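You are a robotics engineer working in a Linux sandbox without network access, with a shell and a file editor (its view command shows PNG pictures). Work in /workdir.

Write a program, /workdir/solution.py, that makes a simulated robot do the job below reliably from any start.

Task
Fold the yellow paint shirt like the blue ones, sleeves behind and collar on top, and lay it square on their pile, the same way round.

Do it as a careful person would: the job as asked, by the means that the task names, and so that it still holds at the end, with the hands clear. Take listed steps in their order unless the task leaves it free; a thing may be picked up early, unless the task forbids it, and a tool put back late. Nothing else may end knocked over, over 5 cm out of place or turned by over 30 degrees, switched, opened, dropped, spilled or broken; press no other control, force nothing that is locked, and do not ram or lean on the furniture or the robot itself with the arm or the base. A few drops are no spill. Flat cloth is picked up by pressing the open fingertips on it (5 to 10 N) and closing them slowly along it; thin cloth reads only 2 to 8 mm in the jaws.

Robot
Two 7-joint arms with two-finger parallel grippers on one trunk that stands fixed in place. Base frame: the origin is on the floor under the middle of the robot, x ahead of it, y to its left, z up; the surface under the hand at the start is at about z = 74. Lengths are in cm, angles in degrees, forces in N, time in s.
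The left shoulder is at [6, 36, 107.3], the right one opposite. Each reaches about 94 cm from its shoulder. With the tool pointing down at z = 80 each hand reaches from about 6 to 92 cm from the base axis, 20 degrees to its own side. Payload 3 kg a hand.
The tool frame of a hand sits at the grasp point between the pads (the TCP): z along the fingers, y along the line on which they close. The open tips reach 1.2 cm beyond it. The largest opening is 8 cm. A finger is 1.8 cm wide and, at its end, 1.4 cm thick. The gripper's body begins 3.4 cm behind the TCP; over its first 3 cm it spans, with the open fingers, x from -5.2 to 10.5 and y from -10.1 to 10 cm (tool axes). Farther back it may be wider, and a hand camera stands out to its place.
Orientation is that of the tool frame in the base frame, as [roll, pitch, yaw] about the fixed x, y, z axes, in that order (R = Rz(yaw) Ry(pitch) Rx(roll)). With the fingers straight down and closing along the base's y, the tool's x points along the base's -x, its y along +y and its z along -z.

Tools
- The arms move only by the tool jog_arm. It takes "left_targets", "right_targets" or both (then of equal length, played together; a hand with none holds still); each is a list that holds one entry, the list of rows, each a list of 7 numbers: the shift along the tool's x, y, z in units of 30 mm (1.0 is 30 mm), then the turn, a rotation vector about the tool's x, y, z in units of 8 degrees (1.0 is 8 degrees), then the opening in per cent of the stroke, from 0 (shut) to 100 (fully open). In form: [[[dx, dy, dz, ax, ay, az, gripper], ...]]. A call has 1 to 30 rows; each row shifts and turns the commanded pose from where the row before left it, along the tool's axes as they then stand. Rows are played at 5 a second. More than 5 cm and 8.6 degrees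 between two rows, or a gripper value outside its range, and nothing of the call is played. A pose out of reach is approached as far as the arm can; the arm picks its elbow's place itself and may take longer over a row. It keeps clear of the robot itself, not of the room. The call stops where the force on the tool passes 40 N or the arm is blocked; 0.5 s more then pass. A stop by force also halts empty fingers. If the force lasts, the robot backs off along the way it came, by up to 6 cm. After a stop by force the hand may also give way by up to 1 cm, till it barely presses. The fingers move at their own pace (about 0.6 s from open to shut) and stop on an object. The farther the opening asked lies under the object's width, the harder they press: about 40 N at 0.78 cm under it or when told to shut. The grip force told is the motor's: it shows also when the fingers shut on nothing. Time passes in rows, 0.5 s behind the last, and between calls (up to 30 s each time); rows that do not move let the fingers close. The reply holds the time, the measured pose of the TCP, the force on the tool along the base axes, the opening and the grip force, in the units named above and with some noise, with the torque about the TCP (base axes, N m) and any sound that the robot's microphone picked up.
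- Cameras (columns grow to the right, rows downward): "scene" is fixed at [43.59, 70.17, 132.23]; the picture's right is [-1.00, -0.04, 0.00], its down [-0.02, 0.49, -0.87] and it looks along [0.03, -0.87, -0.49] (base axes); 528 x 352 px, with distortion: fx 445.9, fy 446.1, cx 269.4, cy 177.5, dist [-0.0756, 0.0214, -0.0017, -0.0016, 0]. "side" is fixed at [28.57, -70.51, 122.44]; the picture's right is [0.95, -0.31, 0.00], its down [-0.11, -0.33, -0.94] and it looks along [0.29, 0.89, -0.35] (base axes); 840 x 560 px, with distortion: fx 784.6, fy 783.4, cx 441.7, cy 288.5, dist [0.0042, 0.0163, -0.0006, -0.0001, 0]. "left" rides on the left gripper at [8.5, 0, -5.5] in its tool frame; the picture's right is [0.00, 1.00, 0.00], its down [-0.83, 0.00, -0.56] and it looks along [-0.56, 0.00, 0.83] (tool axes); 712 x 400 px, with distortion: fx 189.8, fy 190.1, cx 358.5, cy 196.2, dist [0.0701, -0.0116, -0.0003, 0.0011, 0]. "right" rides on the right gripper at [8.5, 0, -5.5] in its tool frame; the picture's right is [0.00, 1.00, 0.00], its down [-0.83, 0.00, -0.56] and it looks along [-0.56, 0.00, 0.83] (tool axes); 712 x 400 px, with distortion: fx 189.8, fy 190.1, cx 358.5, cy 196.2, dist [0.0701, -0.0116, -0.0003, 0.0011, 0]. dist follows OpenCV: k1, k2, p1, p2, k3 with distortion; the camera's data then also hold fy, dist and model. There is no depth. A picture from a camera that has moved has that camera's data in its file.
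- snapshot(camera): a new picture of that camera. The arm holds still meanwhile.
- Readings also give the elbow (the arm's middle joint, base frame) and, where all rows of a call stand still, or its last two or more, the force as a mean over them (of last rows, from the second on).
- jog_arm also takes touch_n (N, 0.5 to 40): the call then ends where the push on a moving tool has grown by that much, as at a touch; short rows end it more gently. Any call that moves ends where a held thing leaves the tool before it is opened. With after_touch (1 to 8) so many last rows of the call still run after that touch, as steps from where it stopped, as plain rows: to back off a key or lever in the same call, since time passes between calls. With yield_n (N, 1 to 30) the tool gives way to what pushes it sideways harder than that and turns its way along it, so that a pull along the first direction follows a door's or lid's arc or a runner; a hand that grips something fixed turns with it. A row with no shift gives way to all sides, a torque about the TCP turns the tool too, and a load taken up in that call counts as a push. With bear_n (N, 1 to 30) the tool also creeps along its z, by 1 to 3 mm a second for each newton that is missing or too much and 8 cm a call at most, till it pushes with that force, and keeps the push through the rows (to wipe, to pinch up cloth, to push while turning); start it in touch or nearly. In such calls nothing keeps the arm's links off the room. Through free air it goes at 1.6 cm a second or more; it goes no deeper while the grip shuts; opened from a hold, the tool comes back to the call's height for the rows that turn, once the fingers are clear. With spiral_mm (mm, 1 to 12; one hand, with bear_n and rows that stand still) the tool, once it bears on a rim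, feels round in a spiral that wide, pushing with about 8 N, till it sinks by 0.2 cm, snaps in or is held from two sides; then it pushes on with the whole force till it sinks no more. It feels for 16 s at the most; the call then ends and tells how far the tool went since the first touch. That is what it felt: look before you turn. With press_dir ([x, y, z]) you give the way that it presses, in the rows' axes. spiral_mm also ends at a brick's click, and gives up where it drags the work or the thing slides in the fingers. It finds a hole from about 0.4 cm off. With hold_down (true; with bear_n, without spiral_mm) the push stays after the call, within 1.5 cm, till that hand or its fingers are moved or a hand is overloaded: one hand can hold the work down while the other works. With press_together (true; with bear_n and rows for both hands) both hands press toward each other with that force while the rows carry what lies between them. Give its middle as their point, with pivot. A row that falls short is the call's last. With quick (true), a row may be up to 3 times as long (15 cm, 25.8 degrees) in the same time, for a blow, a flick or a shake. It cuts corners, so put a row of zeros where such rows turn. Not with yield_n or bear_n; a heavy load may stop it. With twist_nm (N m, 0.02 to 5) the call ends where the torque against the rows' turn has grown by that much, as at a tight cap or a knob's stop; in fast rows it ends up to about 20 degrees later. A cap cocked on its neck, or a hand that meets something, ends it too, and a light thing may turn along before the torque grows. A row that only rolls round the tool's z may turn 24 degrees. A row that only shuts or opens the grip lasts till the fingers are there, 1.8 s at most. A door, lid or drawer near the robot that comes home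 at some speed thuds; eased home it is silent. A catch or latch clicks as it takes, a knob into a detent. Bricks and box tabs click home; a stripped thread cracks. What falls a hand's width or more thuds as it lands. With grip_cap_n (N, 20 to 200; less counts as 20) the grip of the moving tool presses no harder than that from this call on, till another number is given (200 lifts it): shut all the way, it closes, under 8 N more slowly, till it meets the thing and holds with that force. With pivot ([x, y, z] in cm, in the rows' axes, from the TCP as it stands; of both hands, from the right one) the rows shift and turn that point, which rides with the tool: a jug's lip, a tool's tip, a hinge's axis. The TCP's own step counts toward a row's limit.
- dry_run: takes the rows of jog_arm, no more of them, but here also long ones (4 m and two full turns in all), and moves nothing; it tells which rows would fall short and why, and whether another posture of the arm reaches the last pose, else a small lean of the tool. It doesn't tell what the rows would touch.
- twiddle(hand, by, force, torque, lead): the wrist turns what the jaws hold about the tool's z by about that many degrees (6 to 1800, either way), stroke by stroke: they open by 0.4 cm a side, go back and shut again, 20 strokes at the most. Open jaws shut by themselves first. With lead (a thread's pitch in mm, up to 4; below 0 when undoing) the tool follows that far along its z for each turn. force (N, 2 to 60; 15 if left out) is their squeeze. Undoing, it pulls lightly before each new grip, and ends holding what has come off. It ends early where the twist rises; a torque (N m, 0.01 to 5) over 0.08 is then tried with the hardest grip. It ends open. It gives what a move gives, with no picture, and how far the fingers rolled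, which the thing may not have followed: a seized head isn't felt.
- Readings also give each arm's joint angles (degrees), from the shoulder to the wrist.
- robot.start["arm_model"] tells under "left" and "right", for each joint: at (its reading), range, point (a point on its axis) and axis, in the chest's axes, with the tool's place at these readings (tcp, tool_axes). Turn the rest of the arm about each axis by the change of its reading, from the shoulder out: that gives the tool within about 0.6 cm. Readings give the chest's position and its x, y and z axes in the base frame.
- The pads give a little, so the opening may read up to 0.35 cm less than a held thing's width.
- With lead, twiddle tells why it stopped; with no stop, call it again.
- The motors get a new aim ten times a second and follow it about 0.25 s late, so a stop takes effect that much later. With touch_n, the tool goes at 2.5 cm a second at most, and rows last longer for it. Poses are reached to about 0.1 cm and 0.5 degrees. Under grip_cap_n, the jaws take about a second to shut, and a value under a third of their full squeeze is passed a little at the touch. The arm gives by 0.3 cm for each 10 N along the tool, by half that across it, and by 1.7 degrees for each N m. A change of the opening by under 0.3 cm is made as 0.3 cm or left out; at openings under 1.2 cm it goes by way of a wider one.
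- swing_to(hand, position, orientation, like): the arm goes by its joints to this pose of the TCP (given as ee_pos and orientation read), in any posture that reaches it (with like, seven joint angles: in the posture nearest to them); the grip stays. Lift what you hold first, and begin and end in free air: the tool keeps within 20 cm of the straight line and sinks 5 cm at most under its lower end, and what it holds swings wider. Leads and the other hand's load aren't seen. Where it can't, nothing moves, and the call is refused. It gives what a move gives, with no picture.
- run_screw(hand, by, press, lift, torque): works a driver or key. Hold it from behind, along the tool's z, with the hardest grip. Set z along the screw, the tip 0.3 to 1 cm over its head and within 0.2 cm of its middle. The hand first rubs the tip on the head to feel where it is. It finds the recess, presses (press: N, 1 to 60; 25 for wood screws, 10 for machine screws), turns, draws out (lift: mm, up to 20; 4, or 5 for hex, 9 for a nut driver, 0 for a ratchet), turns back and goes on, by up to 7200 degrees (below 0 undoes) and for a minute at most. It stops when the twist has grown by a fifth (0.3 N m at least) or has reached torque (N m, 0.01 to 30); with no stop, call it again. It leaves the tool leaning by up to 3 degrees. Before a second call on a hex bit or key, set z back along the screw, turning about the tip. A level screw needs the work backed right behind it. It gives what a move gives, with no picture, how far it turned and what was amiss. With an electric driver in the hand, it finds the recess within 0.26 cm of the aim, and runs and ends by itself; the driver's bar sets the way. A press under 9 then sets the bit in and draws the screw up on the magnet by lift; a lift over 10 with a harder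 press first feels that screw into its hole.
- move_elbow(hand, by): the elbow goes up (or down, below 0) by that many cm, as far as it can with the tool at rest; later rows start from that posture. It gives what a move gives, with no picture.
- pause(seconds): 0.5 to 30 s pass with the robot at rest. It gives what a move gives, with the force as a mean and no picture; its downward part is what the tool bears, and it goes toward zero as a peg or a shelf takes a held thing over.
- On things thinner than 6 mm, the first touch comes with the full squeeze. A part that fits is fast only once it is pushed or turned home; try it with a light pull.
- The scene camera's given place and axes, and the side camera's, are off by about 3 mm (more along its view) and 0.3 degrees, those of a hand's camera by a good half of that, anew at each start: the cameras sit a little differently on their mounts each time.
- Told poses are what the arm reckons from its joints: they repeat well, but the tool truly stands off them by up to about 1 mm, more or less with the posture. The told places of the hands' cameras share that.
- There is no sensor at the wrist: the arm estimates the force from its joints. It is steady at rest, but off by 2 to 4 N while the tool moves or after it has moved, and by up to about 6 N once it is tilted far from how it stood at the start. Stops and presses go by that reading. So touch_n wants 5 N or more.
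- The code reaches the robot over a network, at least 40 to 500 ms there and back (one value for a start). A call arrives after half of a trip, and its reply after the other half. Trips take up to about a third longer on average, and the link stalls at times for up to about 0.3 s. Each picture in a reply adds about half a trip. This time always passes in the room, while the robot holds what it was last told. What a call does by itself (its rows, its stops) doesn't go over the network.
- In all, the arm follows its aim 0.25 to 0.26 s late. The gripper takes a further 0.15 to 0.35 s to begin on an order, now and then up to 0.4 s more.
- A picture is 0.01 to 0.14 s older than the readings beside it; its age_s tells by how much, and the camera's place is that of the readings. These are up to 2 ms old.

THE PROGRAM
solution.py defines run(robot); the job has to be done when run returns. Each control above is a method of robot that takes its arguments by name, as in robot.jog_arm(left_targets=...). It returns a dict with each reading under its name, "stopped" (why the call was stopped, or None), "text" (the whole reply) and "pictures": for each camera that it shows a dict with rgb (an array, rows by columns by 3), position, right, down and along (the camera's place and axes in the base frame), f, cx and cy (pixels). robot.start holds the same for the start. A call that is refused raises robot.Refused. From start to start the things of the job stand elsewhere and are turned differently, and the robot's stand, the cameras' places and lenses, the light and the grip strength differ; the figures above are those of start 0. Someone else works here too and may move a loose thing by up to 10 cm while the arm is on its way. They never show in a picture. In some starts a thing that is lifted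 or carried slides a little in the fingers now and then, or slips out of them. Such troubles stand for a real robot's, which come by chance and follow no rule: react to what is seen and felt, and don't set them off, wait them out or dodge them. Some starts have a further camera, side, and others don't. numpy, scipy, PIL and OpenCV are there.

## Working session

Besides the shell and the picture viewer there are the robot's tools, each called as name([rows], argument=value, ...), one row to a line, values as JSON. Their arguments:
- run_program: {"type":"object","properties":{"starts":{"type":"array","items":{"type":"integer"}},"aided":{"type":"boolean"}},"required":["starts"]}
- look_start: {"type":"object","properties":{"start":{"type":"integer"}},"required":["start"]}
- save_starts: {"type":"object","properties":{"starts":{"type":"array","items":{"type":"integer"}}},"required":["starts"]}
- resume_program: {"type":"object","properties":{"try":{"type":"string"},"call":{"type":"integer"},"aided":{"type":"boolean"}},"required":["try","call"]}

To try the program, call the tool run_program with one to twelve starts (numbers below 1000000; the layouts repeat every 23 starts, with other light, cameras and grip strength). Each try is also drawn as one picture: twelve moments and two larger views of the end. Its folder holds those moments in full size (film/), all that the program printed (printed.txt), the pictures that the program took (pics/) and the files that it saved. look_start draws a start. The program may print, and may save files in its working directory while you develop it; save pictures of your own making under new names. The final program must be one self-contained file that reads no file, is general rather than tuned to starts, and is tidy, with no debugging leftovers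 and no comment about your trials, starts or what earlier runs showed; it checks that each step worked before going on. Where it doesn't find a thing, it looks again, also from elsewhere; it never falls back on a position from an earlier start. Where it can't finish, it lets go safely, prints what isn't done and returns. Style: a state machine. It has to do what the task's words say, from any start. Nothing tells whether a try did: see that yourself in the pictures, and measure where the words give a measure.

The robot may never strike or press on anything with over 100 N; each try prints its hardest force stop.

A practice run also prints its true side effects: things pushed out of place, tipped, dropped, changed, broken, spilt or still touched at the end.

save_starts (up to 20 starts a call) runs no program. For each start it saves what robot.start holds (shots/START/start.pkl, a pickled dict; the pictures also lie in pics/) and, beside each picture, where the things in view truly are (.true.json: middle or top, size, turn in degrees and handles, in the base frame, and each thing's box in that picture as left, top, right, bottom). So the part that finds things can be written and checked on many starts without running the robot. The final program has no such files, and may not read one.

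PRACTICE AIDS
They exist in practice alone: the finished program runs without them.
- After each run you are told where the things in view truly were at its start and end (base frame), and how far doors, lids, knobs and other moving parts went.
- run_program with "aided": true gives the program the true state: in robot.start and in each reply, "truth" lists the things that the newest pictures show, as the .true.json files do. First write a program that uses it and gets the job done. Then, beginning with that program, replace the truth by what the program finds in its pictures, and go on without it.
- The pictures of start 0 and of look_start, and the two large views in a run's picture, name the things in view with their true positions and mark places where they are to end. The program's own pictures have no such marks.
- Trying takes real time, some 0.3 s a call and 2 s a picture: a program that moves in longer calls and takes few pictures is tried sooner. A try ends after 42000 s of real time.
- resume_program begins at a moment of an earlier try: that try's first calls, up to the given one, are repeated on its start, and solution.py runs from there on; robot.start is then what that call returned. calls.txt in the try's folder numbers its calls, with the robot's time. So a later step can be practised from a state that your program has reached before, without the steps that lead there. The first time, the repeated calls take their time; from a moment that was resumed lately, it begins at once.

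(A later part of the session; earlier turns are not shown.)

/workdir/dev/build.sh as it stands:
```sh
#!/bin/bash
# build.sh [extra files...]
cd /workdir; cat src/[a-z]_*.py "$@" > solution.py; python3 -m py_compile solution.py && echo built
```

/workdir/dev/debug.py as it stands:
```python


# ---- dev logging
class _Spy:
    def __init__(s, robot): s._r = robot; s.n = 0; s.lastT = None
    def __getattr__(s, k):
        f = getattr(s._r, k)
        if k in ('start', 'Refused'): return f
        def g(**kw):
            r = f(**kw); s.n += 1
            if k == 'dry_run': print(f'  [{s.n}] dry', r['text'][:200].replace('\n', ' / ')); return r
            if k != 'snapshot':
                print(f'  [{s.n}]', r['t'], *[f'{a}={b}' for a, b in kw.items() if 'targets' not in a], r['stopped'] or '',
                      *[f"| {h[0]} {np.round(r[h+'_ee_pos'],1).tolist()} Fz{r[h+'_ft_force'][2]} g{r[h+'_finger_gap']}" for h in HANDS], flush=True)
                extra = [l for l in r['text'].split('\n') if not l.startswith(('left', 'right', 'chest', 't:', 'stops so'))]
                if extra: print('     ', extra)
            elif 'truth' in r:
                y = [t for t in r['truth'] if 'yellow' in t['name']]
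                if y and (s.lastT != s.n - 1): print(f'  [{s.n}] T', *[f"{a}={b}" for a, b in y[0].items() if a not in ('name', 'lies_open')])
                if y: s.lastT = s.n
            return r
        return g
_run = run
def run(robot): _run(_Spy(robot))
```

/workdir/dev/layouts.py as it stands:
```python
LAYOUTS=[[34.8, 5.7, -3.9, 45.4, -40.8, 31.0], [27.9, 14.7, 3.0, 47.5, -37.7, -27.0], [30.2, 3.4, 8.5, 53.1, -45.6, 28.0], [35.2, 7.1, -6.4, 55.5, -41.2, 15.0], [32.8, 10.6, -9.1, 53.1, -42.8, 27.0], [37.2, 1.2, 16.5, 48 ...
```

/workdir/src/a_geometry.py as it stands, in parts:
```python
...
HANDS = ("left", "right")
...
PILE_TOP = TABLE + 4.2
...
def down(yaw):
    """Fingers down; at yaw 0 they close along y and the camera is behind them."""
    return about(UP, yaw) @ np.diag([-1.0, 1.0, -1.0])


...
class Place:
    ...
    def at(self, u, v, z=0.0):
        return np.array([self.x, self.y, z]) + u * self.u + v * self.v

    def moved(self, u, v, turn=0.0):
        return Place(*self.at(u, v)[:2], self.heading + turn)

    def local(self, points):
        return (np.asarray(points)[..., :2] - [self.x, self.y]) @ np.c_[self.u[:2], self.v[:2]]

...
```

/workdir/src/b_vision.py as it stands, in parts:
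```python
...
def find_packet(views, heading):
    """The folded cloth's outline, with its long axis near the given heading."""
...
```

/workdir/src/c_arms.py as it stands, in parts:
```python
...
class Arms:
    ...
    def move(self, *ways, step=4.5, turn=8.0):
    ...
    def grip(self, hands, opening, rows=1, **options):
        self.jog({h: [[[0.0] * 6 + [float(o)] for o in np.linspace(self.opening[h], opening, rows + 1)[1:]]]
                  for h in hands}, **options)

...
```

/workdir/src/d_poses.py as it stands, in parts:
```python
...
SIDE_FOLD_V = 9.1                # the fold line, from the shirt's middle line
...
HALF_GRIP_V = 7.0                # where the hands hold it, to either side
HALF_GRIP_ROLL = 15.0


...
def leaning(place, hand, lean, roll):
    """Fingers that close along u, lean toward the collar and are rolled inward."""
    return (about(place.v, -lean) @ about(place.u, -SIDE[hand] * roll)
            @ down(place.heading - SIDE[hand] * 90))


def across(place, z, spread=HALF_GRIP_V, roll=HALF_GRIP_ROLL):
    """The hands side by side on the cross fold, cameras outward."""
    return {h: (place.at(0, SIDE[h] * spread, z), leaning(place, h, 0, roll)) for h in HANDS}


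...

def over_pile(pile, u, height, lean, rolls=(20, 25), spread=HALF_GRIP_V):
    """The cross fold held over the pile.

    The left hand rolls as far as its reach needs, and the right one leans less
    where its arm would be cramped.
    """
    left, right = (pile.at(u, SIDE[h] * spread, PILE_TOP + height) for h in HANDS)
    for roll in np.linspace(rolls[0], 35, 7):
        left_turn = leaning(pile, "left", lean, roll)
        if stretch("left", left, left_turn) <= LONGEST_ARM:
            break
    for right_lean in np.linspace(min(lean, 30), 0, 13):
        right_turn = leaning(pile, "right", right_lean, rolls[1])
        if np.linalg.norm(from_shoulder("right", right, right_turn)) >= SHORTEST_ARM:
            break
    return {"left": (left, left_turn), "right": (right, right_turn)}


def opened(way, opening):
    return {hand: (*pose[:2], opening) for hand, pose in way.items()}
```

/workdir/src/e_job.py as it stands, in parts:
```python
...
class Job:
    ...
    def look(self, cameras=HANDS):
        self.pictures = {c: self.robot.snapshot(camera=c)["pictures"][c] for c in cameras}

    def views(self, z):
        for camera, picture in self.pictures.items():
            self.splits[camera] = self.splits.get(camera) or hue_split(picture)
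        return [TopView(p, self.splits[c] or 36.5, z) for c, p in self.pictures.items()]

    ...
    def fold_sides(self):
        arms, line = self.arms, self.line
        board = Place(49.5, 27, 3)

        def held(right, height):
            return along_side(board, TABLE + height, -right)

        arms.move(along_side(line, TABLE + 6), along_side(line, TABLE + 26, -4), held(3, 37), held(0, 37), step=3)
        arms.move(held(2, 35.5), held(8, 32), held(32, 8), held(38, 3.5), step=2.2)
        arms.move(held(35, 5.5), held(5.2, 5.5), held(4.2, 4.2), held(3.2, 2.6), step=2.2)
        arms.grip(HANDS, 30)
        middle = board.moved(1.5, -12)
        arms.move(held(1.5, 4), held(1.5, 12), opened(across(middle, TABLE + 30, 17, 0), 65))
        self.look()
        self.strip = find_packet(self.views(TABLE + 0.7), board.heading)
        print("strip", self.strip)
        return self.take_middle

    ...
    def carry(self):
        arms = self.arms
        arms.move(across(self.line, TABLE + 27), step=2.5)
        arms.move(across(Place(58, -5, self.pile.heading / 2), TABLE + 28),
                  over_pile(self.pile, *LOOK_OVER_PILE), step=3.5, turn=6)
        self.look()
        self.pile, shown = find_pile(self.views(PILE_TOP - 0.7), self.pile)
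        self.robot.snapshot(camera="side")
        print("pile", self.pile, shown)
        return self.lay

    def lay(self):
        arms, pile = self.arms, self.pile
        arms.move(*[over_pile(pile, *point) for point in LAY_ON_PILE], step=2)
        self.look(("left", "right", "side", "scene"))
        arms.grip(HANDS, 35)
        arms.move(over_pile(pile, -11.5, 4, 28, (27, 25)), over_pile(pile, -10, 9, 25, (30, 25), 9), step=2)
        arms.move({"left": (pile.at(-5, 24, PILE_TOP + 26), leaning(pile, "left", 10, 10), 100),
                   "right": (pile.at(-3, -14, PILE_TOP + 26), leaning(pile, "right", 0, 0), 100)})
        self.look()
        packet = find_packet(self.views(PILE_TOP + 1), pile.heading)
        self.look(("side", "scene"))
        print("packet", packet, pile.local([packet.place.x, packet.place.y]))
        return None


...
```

View /workdir/dev/m1.png

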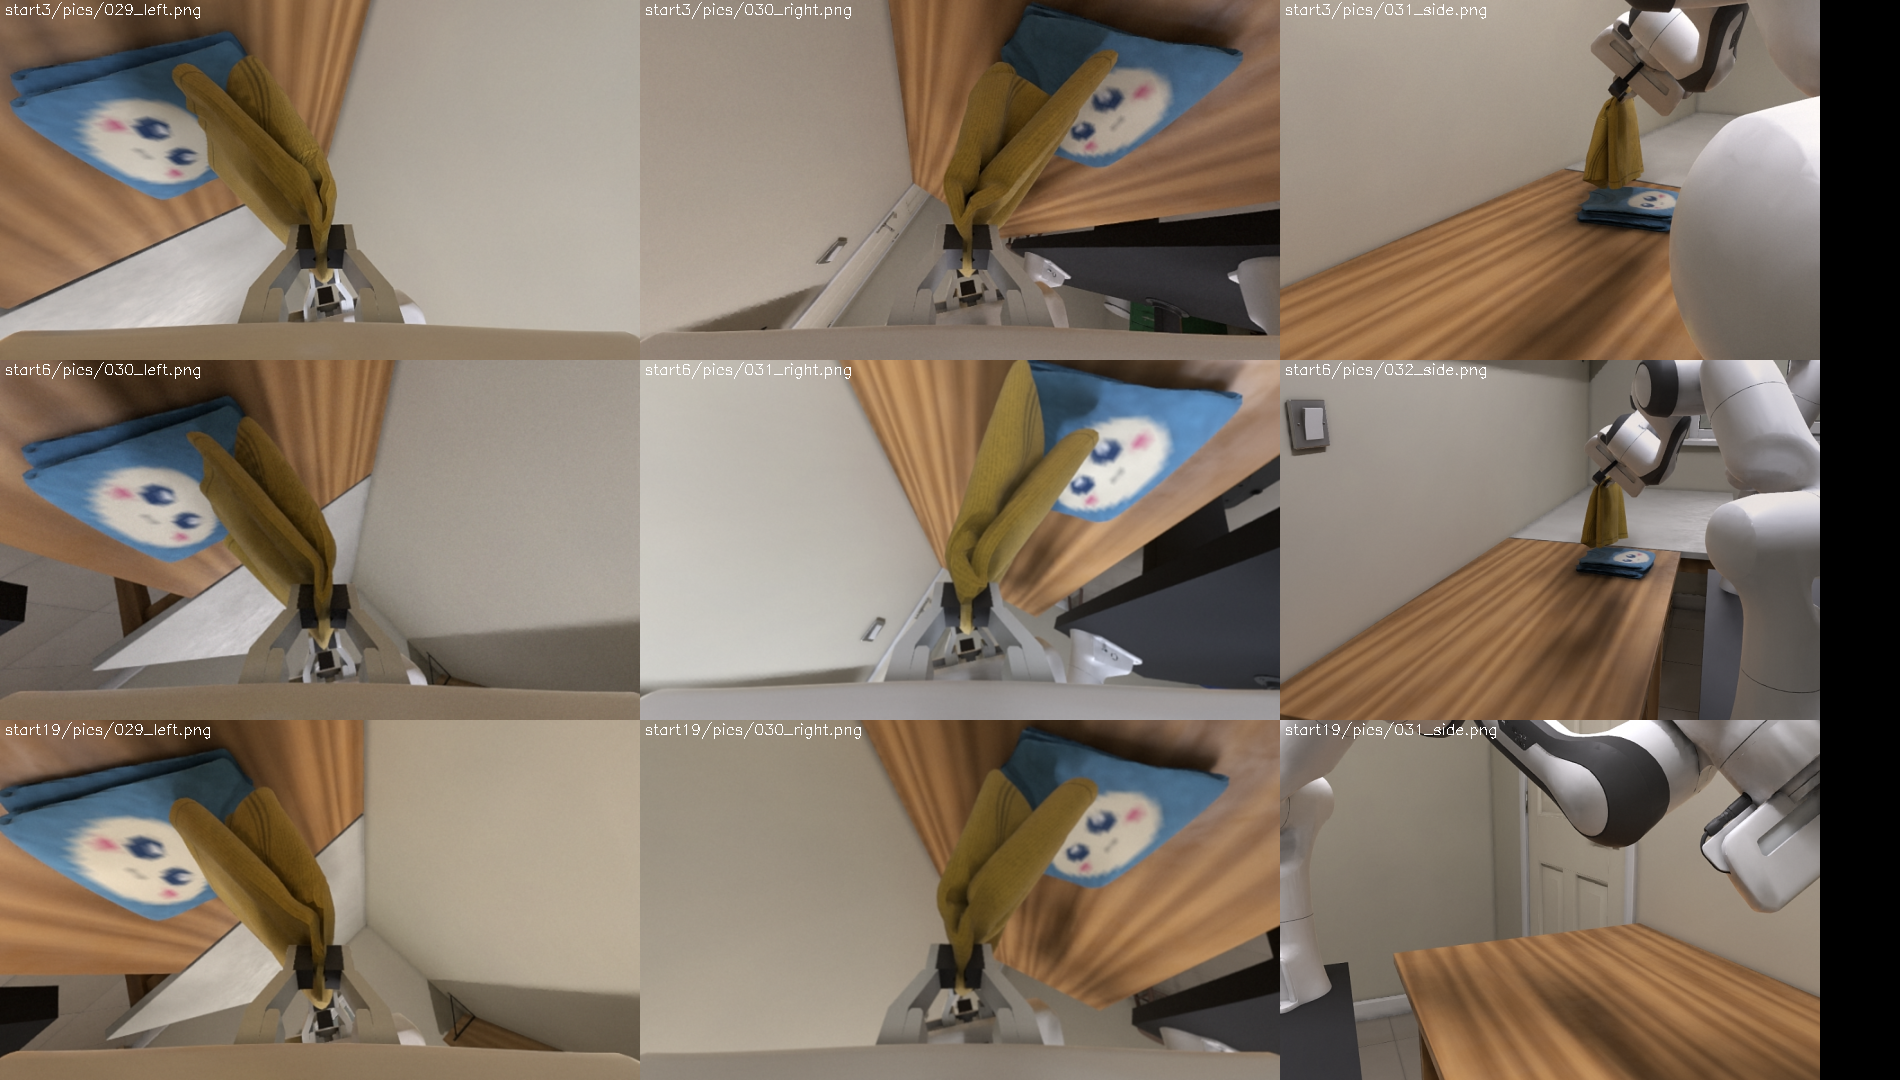

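View /workdir/runs/011_start3/film.png

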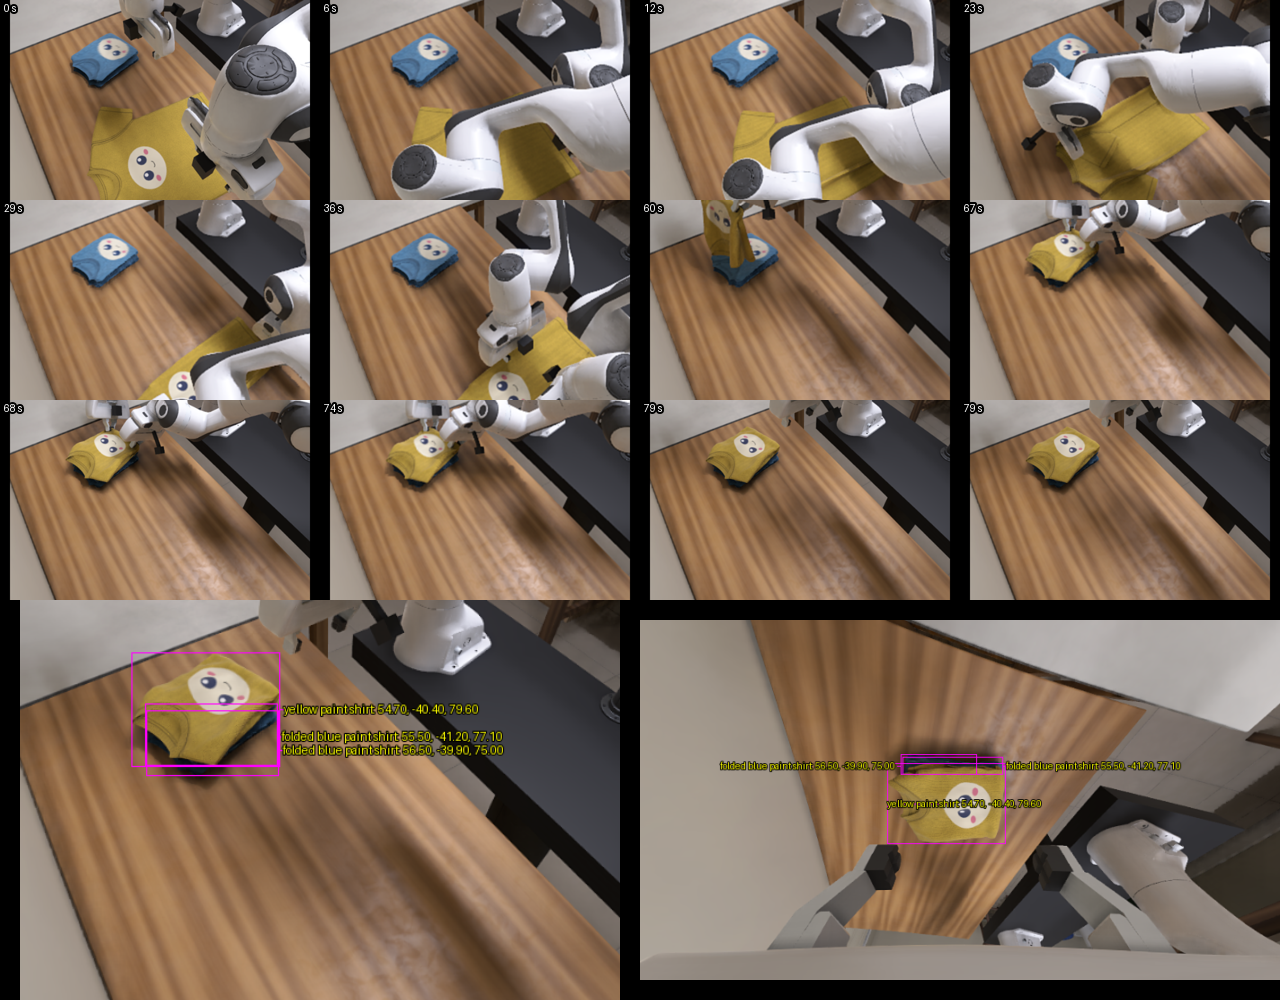

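```bash
cd /workdir; python3 - <<'E'
s=open('src/d_poses.py').read()
s=s.replace('''def across(place, z, spread=HALF_GRIP_V, roll=HALF_GRIP_ROLL):
    """The hands side by side on the cross fold, cameras outward."""
''','''def across(place, z, spread=None, roll=None):
    """The hands side by side on the cross fold, cameras outward."""
    spread = HALF_GRIP_V if spread is None else spread
    roll = HALF_GRIP_ROLL if roll is None else roll
''').replace('rolls=(20, 25), spread=HALF_GRIP_V):','rolls=None, spread=None):').replace('''    left, right = (pile.at''','''    spread = HALF_GRIP_V if spread is None else spread
    rolls = rolls or ROLLS
    left, right = (pile.at''').replace("HALF_GRIP_ROLL = 15.0","HALF_GRIP_ROLL = 15.0\nROLLS = (20, 25)")
open('src/d_poses.py','w').write(s)
s=open('src/e_job.py').read()
s=s.replace('''        arms.move(held(35, 5.5), held(5.2, 5.5), held(4.2, 4.2), held(3.2, 2.6), step=2.2)
        arms.grip(HANDS, 30)
        middle = board.moved(1.5, -12)
        arms.move(held(1.5, 4), held(1.5, 12),''','''        end = 39.6 - 4 * SIDE_FOLD_V
        arms.move(held(35, 5.5), held(end + 2, 5.5), held(end + 1, 4.2), held(end, 2.6), step=2.2)
        arms.move(opened(held(end - 0.3, 2.7), 30))
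        middle = board.moved(1.5, -end - SIDE_FOLD_V)
        arms.move(held(end - 1.7, 4), held(end - 1.7, 12),''')
s=s.replace('''        self.robot.snapshot(camera="side")\n''','')
i=s.index('        self.look(("left", "right", "side", "scene"))'); j=s.index('def run(robot)')
s=s[:i]+'''        arms.move(opened(over_pile(pile, -10.3, 2.9, 30), 35))
        arms.move(over_pile(pile, -11.5, 4, 28, (30, 27)), over_pile(pile, -10, 9, 25, (32, 25), 9), step=2)
        arms.move({"left": (pile.at(-5, 24, PILE_TOP + 20), leaning(pile, "left", 20, 20), 100),
                   "right": (pile.at(-3, -10, PILE_TOP + 20), leaning(pile, "right", 0, 10), 100)},
                  {"left": (np.array([45, 12, 104]), down(-45)),
                   "right": (pile.at(2, 0, PILE_TOP + 29), down(pile.heading))})
        self.look(("right",))
        packet = find_packet(self.views(PILE_TOP + 1.3), pile.heading)
        print("packet", packet, pile.local([packet.place.x, packet.place.y]))
        self.look(("side", "scene"))
        return None


'''+s[j:]
open('src/e_job.py','w').write(s)
E
cat > dev/var.py <<'E'

VARIANTS={
 3:dict(SIDE_FOLD_V=8.3,HALF_GRIP_V=6.2),2:dict(SIDE_FOLD_V=8.3,HALF_GRIP_V=6.2),8:dict(SIDE_FOLD_V=8.3,HALF_GRIP_V=6.2),
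 1:dict(SIDE_FOLD_V=8.3,HALF_GRIP_V=5.2),17:dict(SIDE_FOLD_V=8.3,HALF_GRIP_V=5.2),13:dict(SIDE_FOLD_V=8.3,HALF_GRIP_V=5.2),
 5:dict(SIDE_FOLD_V=9.1,HALF_GRIP_V=5.5),22:dict(SIDE_FOLD_V=9.1,HALF_GRIP_V=5.5),11:dict(SIDE_FOLD_V=9.1,HALF_GRIP_V=5.5),
 4:dict(SIDE_FOLD_V=8.6,HALF_GRIP_V=6.5,HALF_GRIP_ROLL=3,ROLLS=(30,30)),9:dict(SIDE_FOLD_V=8.6,HALF_GRIP_V=6.5,HALF_GRIP_ROLL=3,ROLLS=(30,30)),10:dict(SIDE_FOLD_V=8.6,HALF_GRIP_V=6.5,HALF_GRIP_ROLL=3,ROLLS=(30,30)),
}
_run2=run
def run(robot):
    b=max([t for t in robot.start['truth'] if 'blue' in t['name']],key=lambda t:t['centre'][2])
    i=int(np.argmin([np.hypot(L[3]-b['centre'][0],L[4]-b['centre'][1])+abs(L[5]-b['yaw']-90) for L in LAYOUTS]))
    print('layout',i,VARIANTS.get(i)); globals().update(VARIANTS.get(i,{}))
    _run2(robot)
E
dev/build.sh dev/debug.py dev/layouts.py dev/var.py
```

```text
built
```

run_program(starts=[3,2,8,1,17,13,5,22,11,4,9,10], aided=true)

```text
start 3: the program ran to its end; ended at 73 s after 30 calls; force stops 0; side effects: none; picture: runs/012_start3/film.png
truly, at the start (base frame, cm): yellow paint shirt middle [58.2, 4.5, 74.2], its own corners (two of the hem, then the upper outer ends) [[37.1, 23.6, 74.2], [33.3, -9.5, 74.2], [66.8, -21.9, 74.3], [72.4, 28.2, 74.3]], the middle of its top edge [78.4, 2.2, 74.2], 100% lying open; folded blue paint shirt middle [55.5, -41.2, 77.1], turned -75.0 degrees; folded blue paint shirt middle [56.5, -39.9, 75.0], turned -78.0 degrees
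truly, at the end (base frame, cm): yellow paint shirt middle [54.3, -40.8, 79.6], its own corners (two of the hem, then the upper outer ends) [[61.1, -35.0, 79.8], [62.7, -42.7, 78.8], [59.6, -42.5, 80.4], [61.8, -40.3, 79.2]], the middle of its top edge [64.7, -37.0, 78.3], 29% lying open; folded blue paint shirt middle [55.5, -41.2, 77.1], turned -75.0 degrees; folded blue paint shirt middle [56.5, -39.9, 75.0], turned -78.0 degrees
0.8 g0.34
  [8] 27.7  | l [70.3, -10.0, 77.6] Fz0.0 g0.34 | r [32.9, -11.9, 77.5] Fz1.2 g0.33
  [9] 31.9  | l [68.5, 21.7, 76.5] Fz0.4 g0.34 | r [31.1, 19.7, 76.6] Fz-0.2 g0.34
  [10] 33.4  | l [68.6, 21.8, 76.7] Fz0.2 g2.44 | r [31.1, 20.0, 76.7] Fz-0.5 g2.44
  [11] 37.2  | l [50.8, 29.4, 104.1] Fz1.5 g5.16 | r [52.6, -4.5, 104.0] Fz-0.6 g5.16
  [12] T centre=[52.8, 13.9, 74.7] corners=[[29.5, 21.0, 75.0], [30.4, 3.6, 74.3], [72.4, 6.5, 74.4], [71.3, 23.6, 74.9]] top_z=76.2 own_corners=[[29.8, 14.3, 74.2], [30.1, 10.7, 74.1], [63.3, 21.1, 74.1], [64.7, 8.0, 75.0]] neck=[72.6, 15.3, 74.2]
strip 43.2 by 18.0 cm at (51.0, 13.9) at 2.5 degrees, fill 0.99, print 102 cm2 at [7.0, 0.2]
  [14] 40.1  | l [50.3, 20.0, 81.0] Fz0.3 g5.16 | r [51.1, 7.6, 81.0] Fz0.0 g5.16
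  [15] T centre=[52.8, 13.9, 74.7] corners=[[29.5, 21.0, 75.0], [30.4, 3.6, 74.3], [72.4, 6.5, 74.4], [71.3, 23.6, 74.9]] top_z=76.2 own_corners=[[29.8, 14.3, 74.2], [30.1, 10.7, 74.1], [63.3, 21.1, 74.1], [64.7, 8.0, 75.0]] neck=[72.6, 15.3, 74.2]
  [17] 41.7  | l [50.5, 20.0, 76.6] Fz0.2 g5.16 | r [50.9, 7.8, 76.6] Fz1.2 g5.16
  [18] 43.3 bear_n=8  | l [50.4, 19.9, 75.9] Fz2.6 g5.16 | r [50.9, 7.8, 76.0] Fz0.6 g5.16
  [19] 50.8 bear_n=8  | l [50.5, 19.8, 75.8] Fz5.6 g0.66 | r [51.0, 8.0, 75.8] Fz8.5 g0.75
  [20] 53.8  | l [50.3, 20.1, 100.7] Fz-0.6 g0.64 | r [50.9, 7.7, 100.6] Fz1.3 g0.75
  [21] 58.2  | l [55.8, -34.6, 102.3] Fz0.6 g0.62 | r [59.2, -46.6, 102.4] Fz-0.4 g0.73
  [22] T centre=[58.8, -40.1, 92.7] corners=[[53.2, -33.0, 83.0], [60.1, -49.2, 97.6], [64.7, -46.5, 83.9], [63.8, -31.6, 84.5]] top_z=103.2 own_corners=[[56.7, -36.5, 81.8], [57.7, -44.0, 82.8], [58.4, -43.4, 86.0], [60.2, -41.8, 85.8]] neck=[59.7, -38.5, 82.0]
pile (55.5, -40.9) at 15.5 degrees 0.7106255894372838
  [24] 64.5  | l [44.2, -37.7, 81.1] Fz2.3 g0.62 | r [47.6, -49.6, 80.9] Fz1.3 g0.73
  [25] 65.9  | l [43.9, -37.7, 81.0] Fz2.4 g2.82 | r [47.2, -49.6, 81.1] Fz0.9 g2.83
  [26] 67.8  | l [43.4, -34.8, 87.2] Fz-0.2 g2.82 | r [48.3, -52.3, 87.2] Fz0.9 g2.83
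  [27] 72.0  | l [45.0, 12.0, 104.0] Fz1.7 g8.0 | r [57.4, -40.4, 107.3] Fz1.5 g8.0
  [28] T centre=[54.3, -40.8, 79.6] corners=[[43.3, -35.4, 80.1], [47.4, -52.2, 80.2], [67.2, -45.7, 78.8], [60.0, -27.6, 78.0]] top_z=81.8 own_corners=[[61.1, -35.0, 79.8], [62.7, -42.7, 78.8], [59.6, -42.5, 80.4], [61.8, -40.3, 79.2]] neck=[64.7, -37.0, 78.3]
packet 21.4 by 19.8 cm at (54.4, -40.0) at 16.0 degrees, fill 0.95, print 108 cm2 at [-3.0, -0.7] [-0.81184854  1.14643656]

start 2: the program ran to its end; ended at 66 s after 30 calls; force stops 0; side effects: none; picture: runs/012_start2/film.png
truly, at the start (base frame, cm): yellow paint shirt middle [53.1, 6.8, 74.2], its own corners (two of the hem, then the upper outer ends) [[27.8, 19.9, 74.2], [32.6, -13.1, 74.2], [68.1, -16.5, 74.3], [60.8, 33.4, 74.3]], the middle of its top edge [73.2, 9.8, 74.2], 100% lying open; folded blue paint shirt middle [53.1, -45.6, 77.1], turned -62.0 degrees; folded blue paint shirt middle [53.7, -45.2, 75.0], turned -64.0 degrees
truly, at the end (base frame, cm): yellow paint shirt middle [52.4, -46.1, 79.6], its own corners (two of the hem, then the upper outer ends) [[59.9, -38.5, 78.6], [61.0, -44.8, 79.0], [57.2, -45.3, 79.7], [59.3, -48.4, 80.5]], the middle of its top edge [61.5, -39.5, 78.3], 27% lying open; folded blue paint shirt middle [53.1, -45.6, 77.1], turned -62.0 degrees; folded blue paint shirt middle [53.7, -45.2, 75.0], turned -64.0 degrees
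  [8] 24.1  | l [70.3, -10.1, 77.7] Fz-0.9 g0.33 | r [32.6, -12.0, 77.6] Fz1.2 g0.42
  [9] 28.3  | l [68.4, 21.6, 76.4] Fz-2.4 g0.33 | r [31.2, 19.6, 76.5] Fz0.1 g0.42
  [10] 29.6  | l [68.6, 21.8, 76.7] Fz-0.9 g2.44 | r [31.1, 20.0, 76.7] Fz-0.8 g2.42
  [11] 33.2  | l [50.9, 29.4, 104.0] Fz-1.5 g5.24 | r [52.8, -4.5, 104.0] Fz-0.3 g5.21
  [12] T centre=[53.0, 13.8, 74.7] corners=[[30.0, 20.9, 76.1], [30.7, 3.7, 74.9], [72.9, 6.7, 74.6], [71.8, 23.3, 74.9]] top_z=76.8 own_corners=[[29.7, 16.1, 74.2], [30.4, 10.5, 74.1], [63.3, 20.9, 74.1], [64.6, 7.5, 75.2]] neck=[72.8, 15.6, 74.2]
strip 43.2 by 18.1 cm at (51.5, 13.9) at 3.5 degrees, fill 0.99, print 101 cm2 at [7.0, 0.4]
  [14] 35.5  | l [50.6, 20.0, 81.0] Fz-1.5 g5.24 | r [51.4, 7.7, 81.0] Fz-0.9 g5.21
  [15] T centre=[53.0, 13.8, 74.7] corners=[[30.0, 20.9, 76.1], [30.7, 3.7, 74.9], [72.9, 6.7, 74.6], [71.8, 23.3, 74.9]] top_z=76.8 own_corners=[[29.7, 16.1, 74.2], [30.4, 10.5, 74.1], [63.3, 20.9, 74.1], [64.6, 7.5, 75.2]] neck=[72.8, 15.6, 74.2]
  [17] 36.9  | l [50.8, 20.0, 76.6] Fz-1.1 g5.24 | r [51.5, 7.7, 76.7] Fz-0.8 g5.21
  [18] 38.3 bear_n=8  | l [50.8, 19.8, 75.8] Fz8.7 g5.24 | r [51.5, 7.9, 75.9] Fz4.0 g5.21
  [19] 45.7 bear_n=8  | l [50.9, 19.7, 75.8] Fz8.0 g0.7 | r [51.5, 8.0, 75.8] Fz7.7 g0.79
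  [20] 48.5  | l [50.7, 19.9, 100.5] Fz-3.1 g0.68 | r [51.5, 7.6, 100.6] Fz-1.6 g0.77
  [21] 53.0  | l [51.6, -39.2, 102.3] Fz0.3 g0.66 | r [57.9, -50.2, 102.0] Fz-0.3 g0.75
  [22] T centre=[56.3, -44.1, 92.5] corners=[[50.6, -39.1, 82.2], [56.7, -51.6, 82.1], [64.6, -46.5, 82.8], [58.3, -35.3, 83.8]] top_z=103.1 own_corners=[[53.8, -42.0, 81.6], [55.8, -46.6, 81.9], [55.7, -46.2, 85.4], [60.8, -47.4, 88.7]] neck=[57.5, -41.2, 81.9]
pile (53.0, -45.3) at 28.1 degrees 0.6756120527306968
  [24] 58.6  | l [41.4, -44.6, 81.0] Fz0.1 g0.64 | r [47.1, -55.5, 81.0] Fz1.8 g0.75
  [25] 59.9  | l [41.0, -44.7, 81.0] Fz-0.2 g2.84 | r [46.9, -55.7, 81.1] Fz-0.1 g2.86
  [26] 61.5  | l [40.0, -42.0, 87.3] Fz1.3 g2.84 | r [48.5, -57.9, 87.3] Fz0.0 g2.86
  [27] 65.5  | l [45.0, 11.9, 104.1] Fz0.1 g7.99 | r [54.9, -44.4, 107.1] Fz-0.1 g8.01
  [28] T centre=[52.4, -46.1, 79.6] corners=[[40.4, -43.3, 79.3], [47.5, -57.9, 79.6], [65.9, -47.4, 79.1], [56.7, -32.5, 78.8]] top_z=81.8 own_corners=[[59.9, -38.5, 78.6], [61.0, -44.8, 79.0], [57.2, -45.3, 79.7], [59.3, -48.4, 80.5]] neck=[61.5, -39.5, 78.3]
packet 21.7 by 18.2 cm at (52.7, -45.6) at 29.1 degrees, fill 0.96, print 111 cm2 at [-3.2, 0.2] [-0.42740187 -0.11152586]

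start 8: the program ran to its end; ended at 66 s after 30 calls; force stops 0; side effects: none; picture: runs/012_start8/film.png
truly, at the start (base frame, cm): yellow paint shirt middle [56.1, 5.5, 74.2], its own corners (two of the hem, then the upper outer ends) [[36.0, 25.8, 74.2], [30.5, -7.0, 74.2], [63.2, -21.3, 74.3], [71.6, 28.5, 74.3]], the middle of its top edge [76.1, 2.1, 74.2], 100% lying open; folded blue paint shirt middle [52.9, -41.6, 77.1], turned -93.0 degrees; folded blue paint shirt middle [53.9, -41.6, 75.0], turned -96.0 degrees
truly, at the end (base frame, cm): yellow paint shirt middle [52.2, -41.2, 79.4], its own corners (two of the hem, then the upper outer ends) [[62.9, -36.5, 78.4], [60.7, -44.6, 79.8], [58.6, -38.9, 79.6], [57.4, -46.7, 80.0]], the middle of its top edge [62.7, -41.5, 78.3], 28% lying open; folded blue paint shirt middle [52.9, -41.6, 77.1], turned -93.0 degrees; folded blue paint shirt middle [53.9, -41.6, 75.0], turned -96.0 degrees
8] 23.8  | l [70.4, -9.8, 77.3] Fz-2.0 g0.36 | r [32.9, -12.0, 77.6] Fz-3.3 g0.37
  [9] 27.9  | l [68.6, 21.6, 76.6] Fz-0.2 g0.36 | r [31.0, 19.7, 76.7] Fz-1.8 g0.37
  [10] 29.2  | l [68.5, 22.0, 76.7] Fz-0.4 g2.36 | r [31.1, 19.9, 76.7] Fz-1.8 g2.38
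  [11] 32.9  | l [51.0, 29.6, 104.0] Fz-0.5 g5.16 | r [52.8, -4.4, 104.0] Fz-2.7 g5.17
  [12] T centre=[52.7, 13.9, 74.7] corners=[[29.2, 20.8, 74.9], [30.4, 3.8, 74.3], [72.7, 6.9, 74.9], [71.3, 23.7, 75.2]] top_z=76.1 own_corners=[[29.2, 13.9, 74.2], [30.1, 10.9, 74.1], [64.0, 21.3, 74.1], [64.4, 7.4, 75.3]] neck=[72.4, 16.0, 74.2]
strip 43.3 by 17.7 cm at (51.3, 13.9) at 4.0 degrees, fill 1.00, print 103 cm2 at [6.9, 0.3]
  [14] 35.2  | l [50.3, 20.0, 81.1] Fz-1.8 g5.16 | r [51.4, 7.6, 81.0] Fz-2.3 g5.17
  [15] T centre=[52.7, 13.9, 74.7] corners=[[29.2, 20.8, 74.9], [30.4, 3.8, 74.3], [72.7, 6.9, 74.9], [71.3, 23.7, 75.2]] top_z=76.1 own_corners=[[29.2, 13.9, 74.2], [30.1, 10.9, 74.1], [64.0, 21.3, 74.1], [64.4, 7.4, 75.3]] neck=[72.4, 16.0, 74.2]
  [17] 36.5  | l [50.4, 20.1, 76.6] Fz0.0 g5.16 | r [51.3, 7.7, 76.6] Fz-1.6 g5.17
  [18] 38.0 bear_n=8  | l [50.4, 19.8, 75.8] Fz9.5 g5.16 | r [51.3, 8.0, 75.8] Fz7.7 g5.16
  [19] 46.2 bear_n=8  | l [50.5, 19.7, 75.8] Fz9.4 g0.78 | r [51.3, 8.2, 75.8] Fz7.8 g0.67
  [20] 49.0  | l [50.4, 20.1, 100.6] Fz-1.6 g0.74 | r [51.3, 7.6, 100.3] Fz-2.3 g0.64
  [21] 53.0  | l [55.2, -35.5, 102.2] Fz-3.2 g0.72 | r [54.6, -47.9, 102.1] Fz-3.2 g0.61
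  [22] T centre=[56.0, -41.8, 92.2] corners=[[52.6, -49.0, 81.7], [60.7, -50.4, 83.2], [61.9, -34.5, 83.7], [52.4, -32.3, 83.2]] top_z=103.0 own_corners=[[54.6, -36.3, 81.3], [54.8, -43.9, 81.4], [54.1, -38.9, 85.4], [57.1, -47.0, 87.3]] neck=[57.7, -40.7, 81.8]
pile (53.1, -41.1) at -3.3 degrees 0.663389884255589
  [24] 58.6  | l [43.6, -34.2, 81.0] Fz-1.0 g0.71 | r [42.8, -46.7, 81.0] Fz-0.9 g0.61
  [25] 60.0  | l [43.2, -34.3, 81.1] Fz-2.0 g2.81 | r [42.5, -46.7, 81.1] Fz-1.7 g2.81
  [26] 61.6  | l [43.6, -31.6, 87.1] Fz-2.3 g2.81 | r [42.6, -49.6, 87.2] Fz-2.2 g2.81
  [27] 65.7  | l [45.0, 12.1, 103.8] Fz0.3 g8.0 | r [55.1, -41.2, 107.2] Fz-3.5 g8.0
  [28] T centre=[52.2, -41.2, 79.4] corners=[[41.3, -48.2, 79.4], [61.1, -52.2, 78.7], [62.8, -32.0, 80.1], [43.6, -32.3, 79.5]] top_z=81.9 own_corners=[[62.9, -36.5, 78.4], [60.7, -44.6, 79.8], [58.6, -38.9, 79.6], [57.4, -46.7, 80.0]] neck=[62.7, -41.5, 78.3]
packet 21.3 by 19.6 cm at (52.7, -41.5) at -4.3 degrees, fill 0.93, print 107 cm2 at [-3.7, 0.3] [-0.38266475 -0.37665622]

start 1: the program ran to its end; ended at 83 s after 30 calls; force stops 0; side effects: none; picture: runs/012_start1/film.png
truly, at the start (base frame, cm): yellow paint shirt middle [51.0, 15.9, 74.2], its own corners (two of the hem, then the upper outer ends) [[27.0, 31.3, 74.2], [28.7, -2.0, 74.2], [63.7, -8.8, 74.3], [61.2, 41.6, 74.3]], the middle of its top edge [71.3, 16.9, 74.2], 100% lying open; folded blue paint shirt middle [47.5, -37.7, 77.1], turned -117.0 degrees; folded blue paint shirt middle [48.4, -37.3, 75.0], turned -119.0 degrees
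truly, at the end (base frame, cm): yellow paint shirt middle [46.1, -37.0, 79.6], its own corners (two of the hem, then the upper outer ends) [[58.4, -35.6, 78.9], [51.3, -42.0, 79.4], [51.1, -38.3, 79.0], [48.6, -44.5, 80.5]], the middle of its top edge [56.2, -42.6, 78.3], 28% lying open; folded blue paint shirt middle [47.5, -37.7, 77.1], turned -117.0 degrees; folded blue paint shirt middle [48.4, -37.3, 75.0], turned -119.0 degrees
.5 g0.38
  [8] 32.6  | l [70.3, -10.1, 77.5] Fz1.6 g0.35 | r [32.9, -11.9, 77.4] Fz0.6 g0.38
  [9] 36.8  | l [68.6, 21.6, 76.6] Fz2.7 g0.35 | r [31.1, 19.8, 76.7] Fz1.7 g0.38
  [10] 38.4  | l [68.5, 21.9, 76.7] Fz1.6 g2.45 | r [31.1, 19.8, 76.7] Fz1.2 g2.38
  [11] 42.2  | l [50.8, 29.4, 103.9] Fz1.0 g5.26 | r [52.9, -4.4, 104.0] Fz-1.1 g5.18
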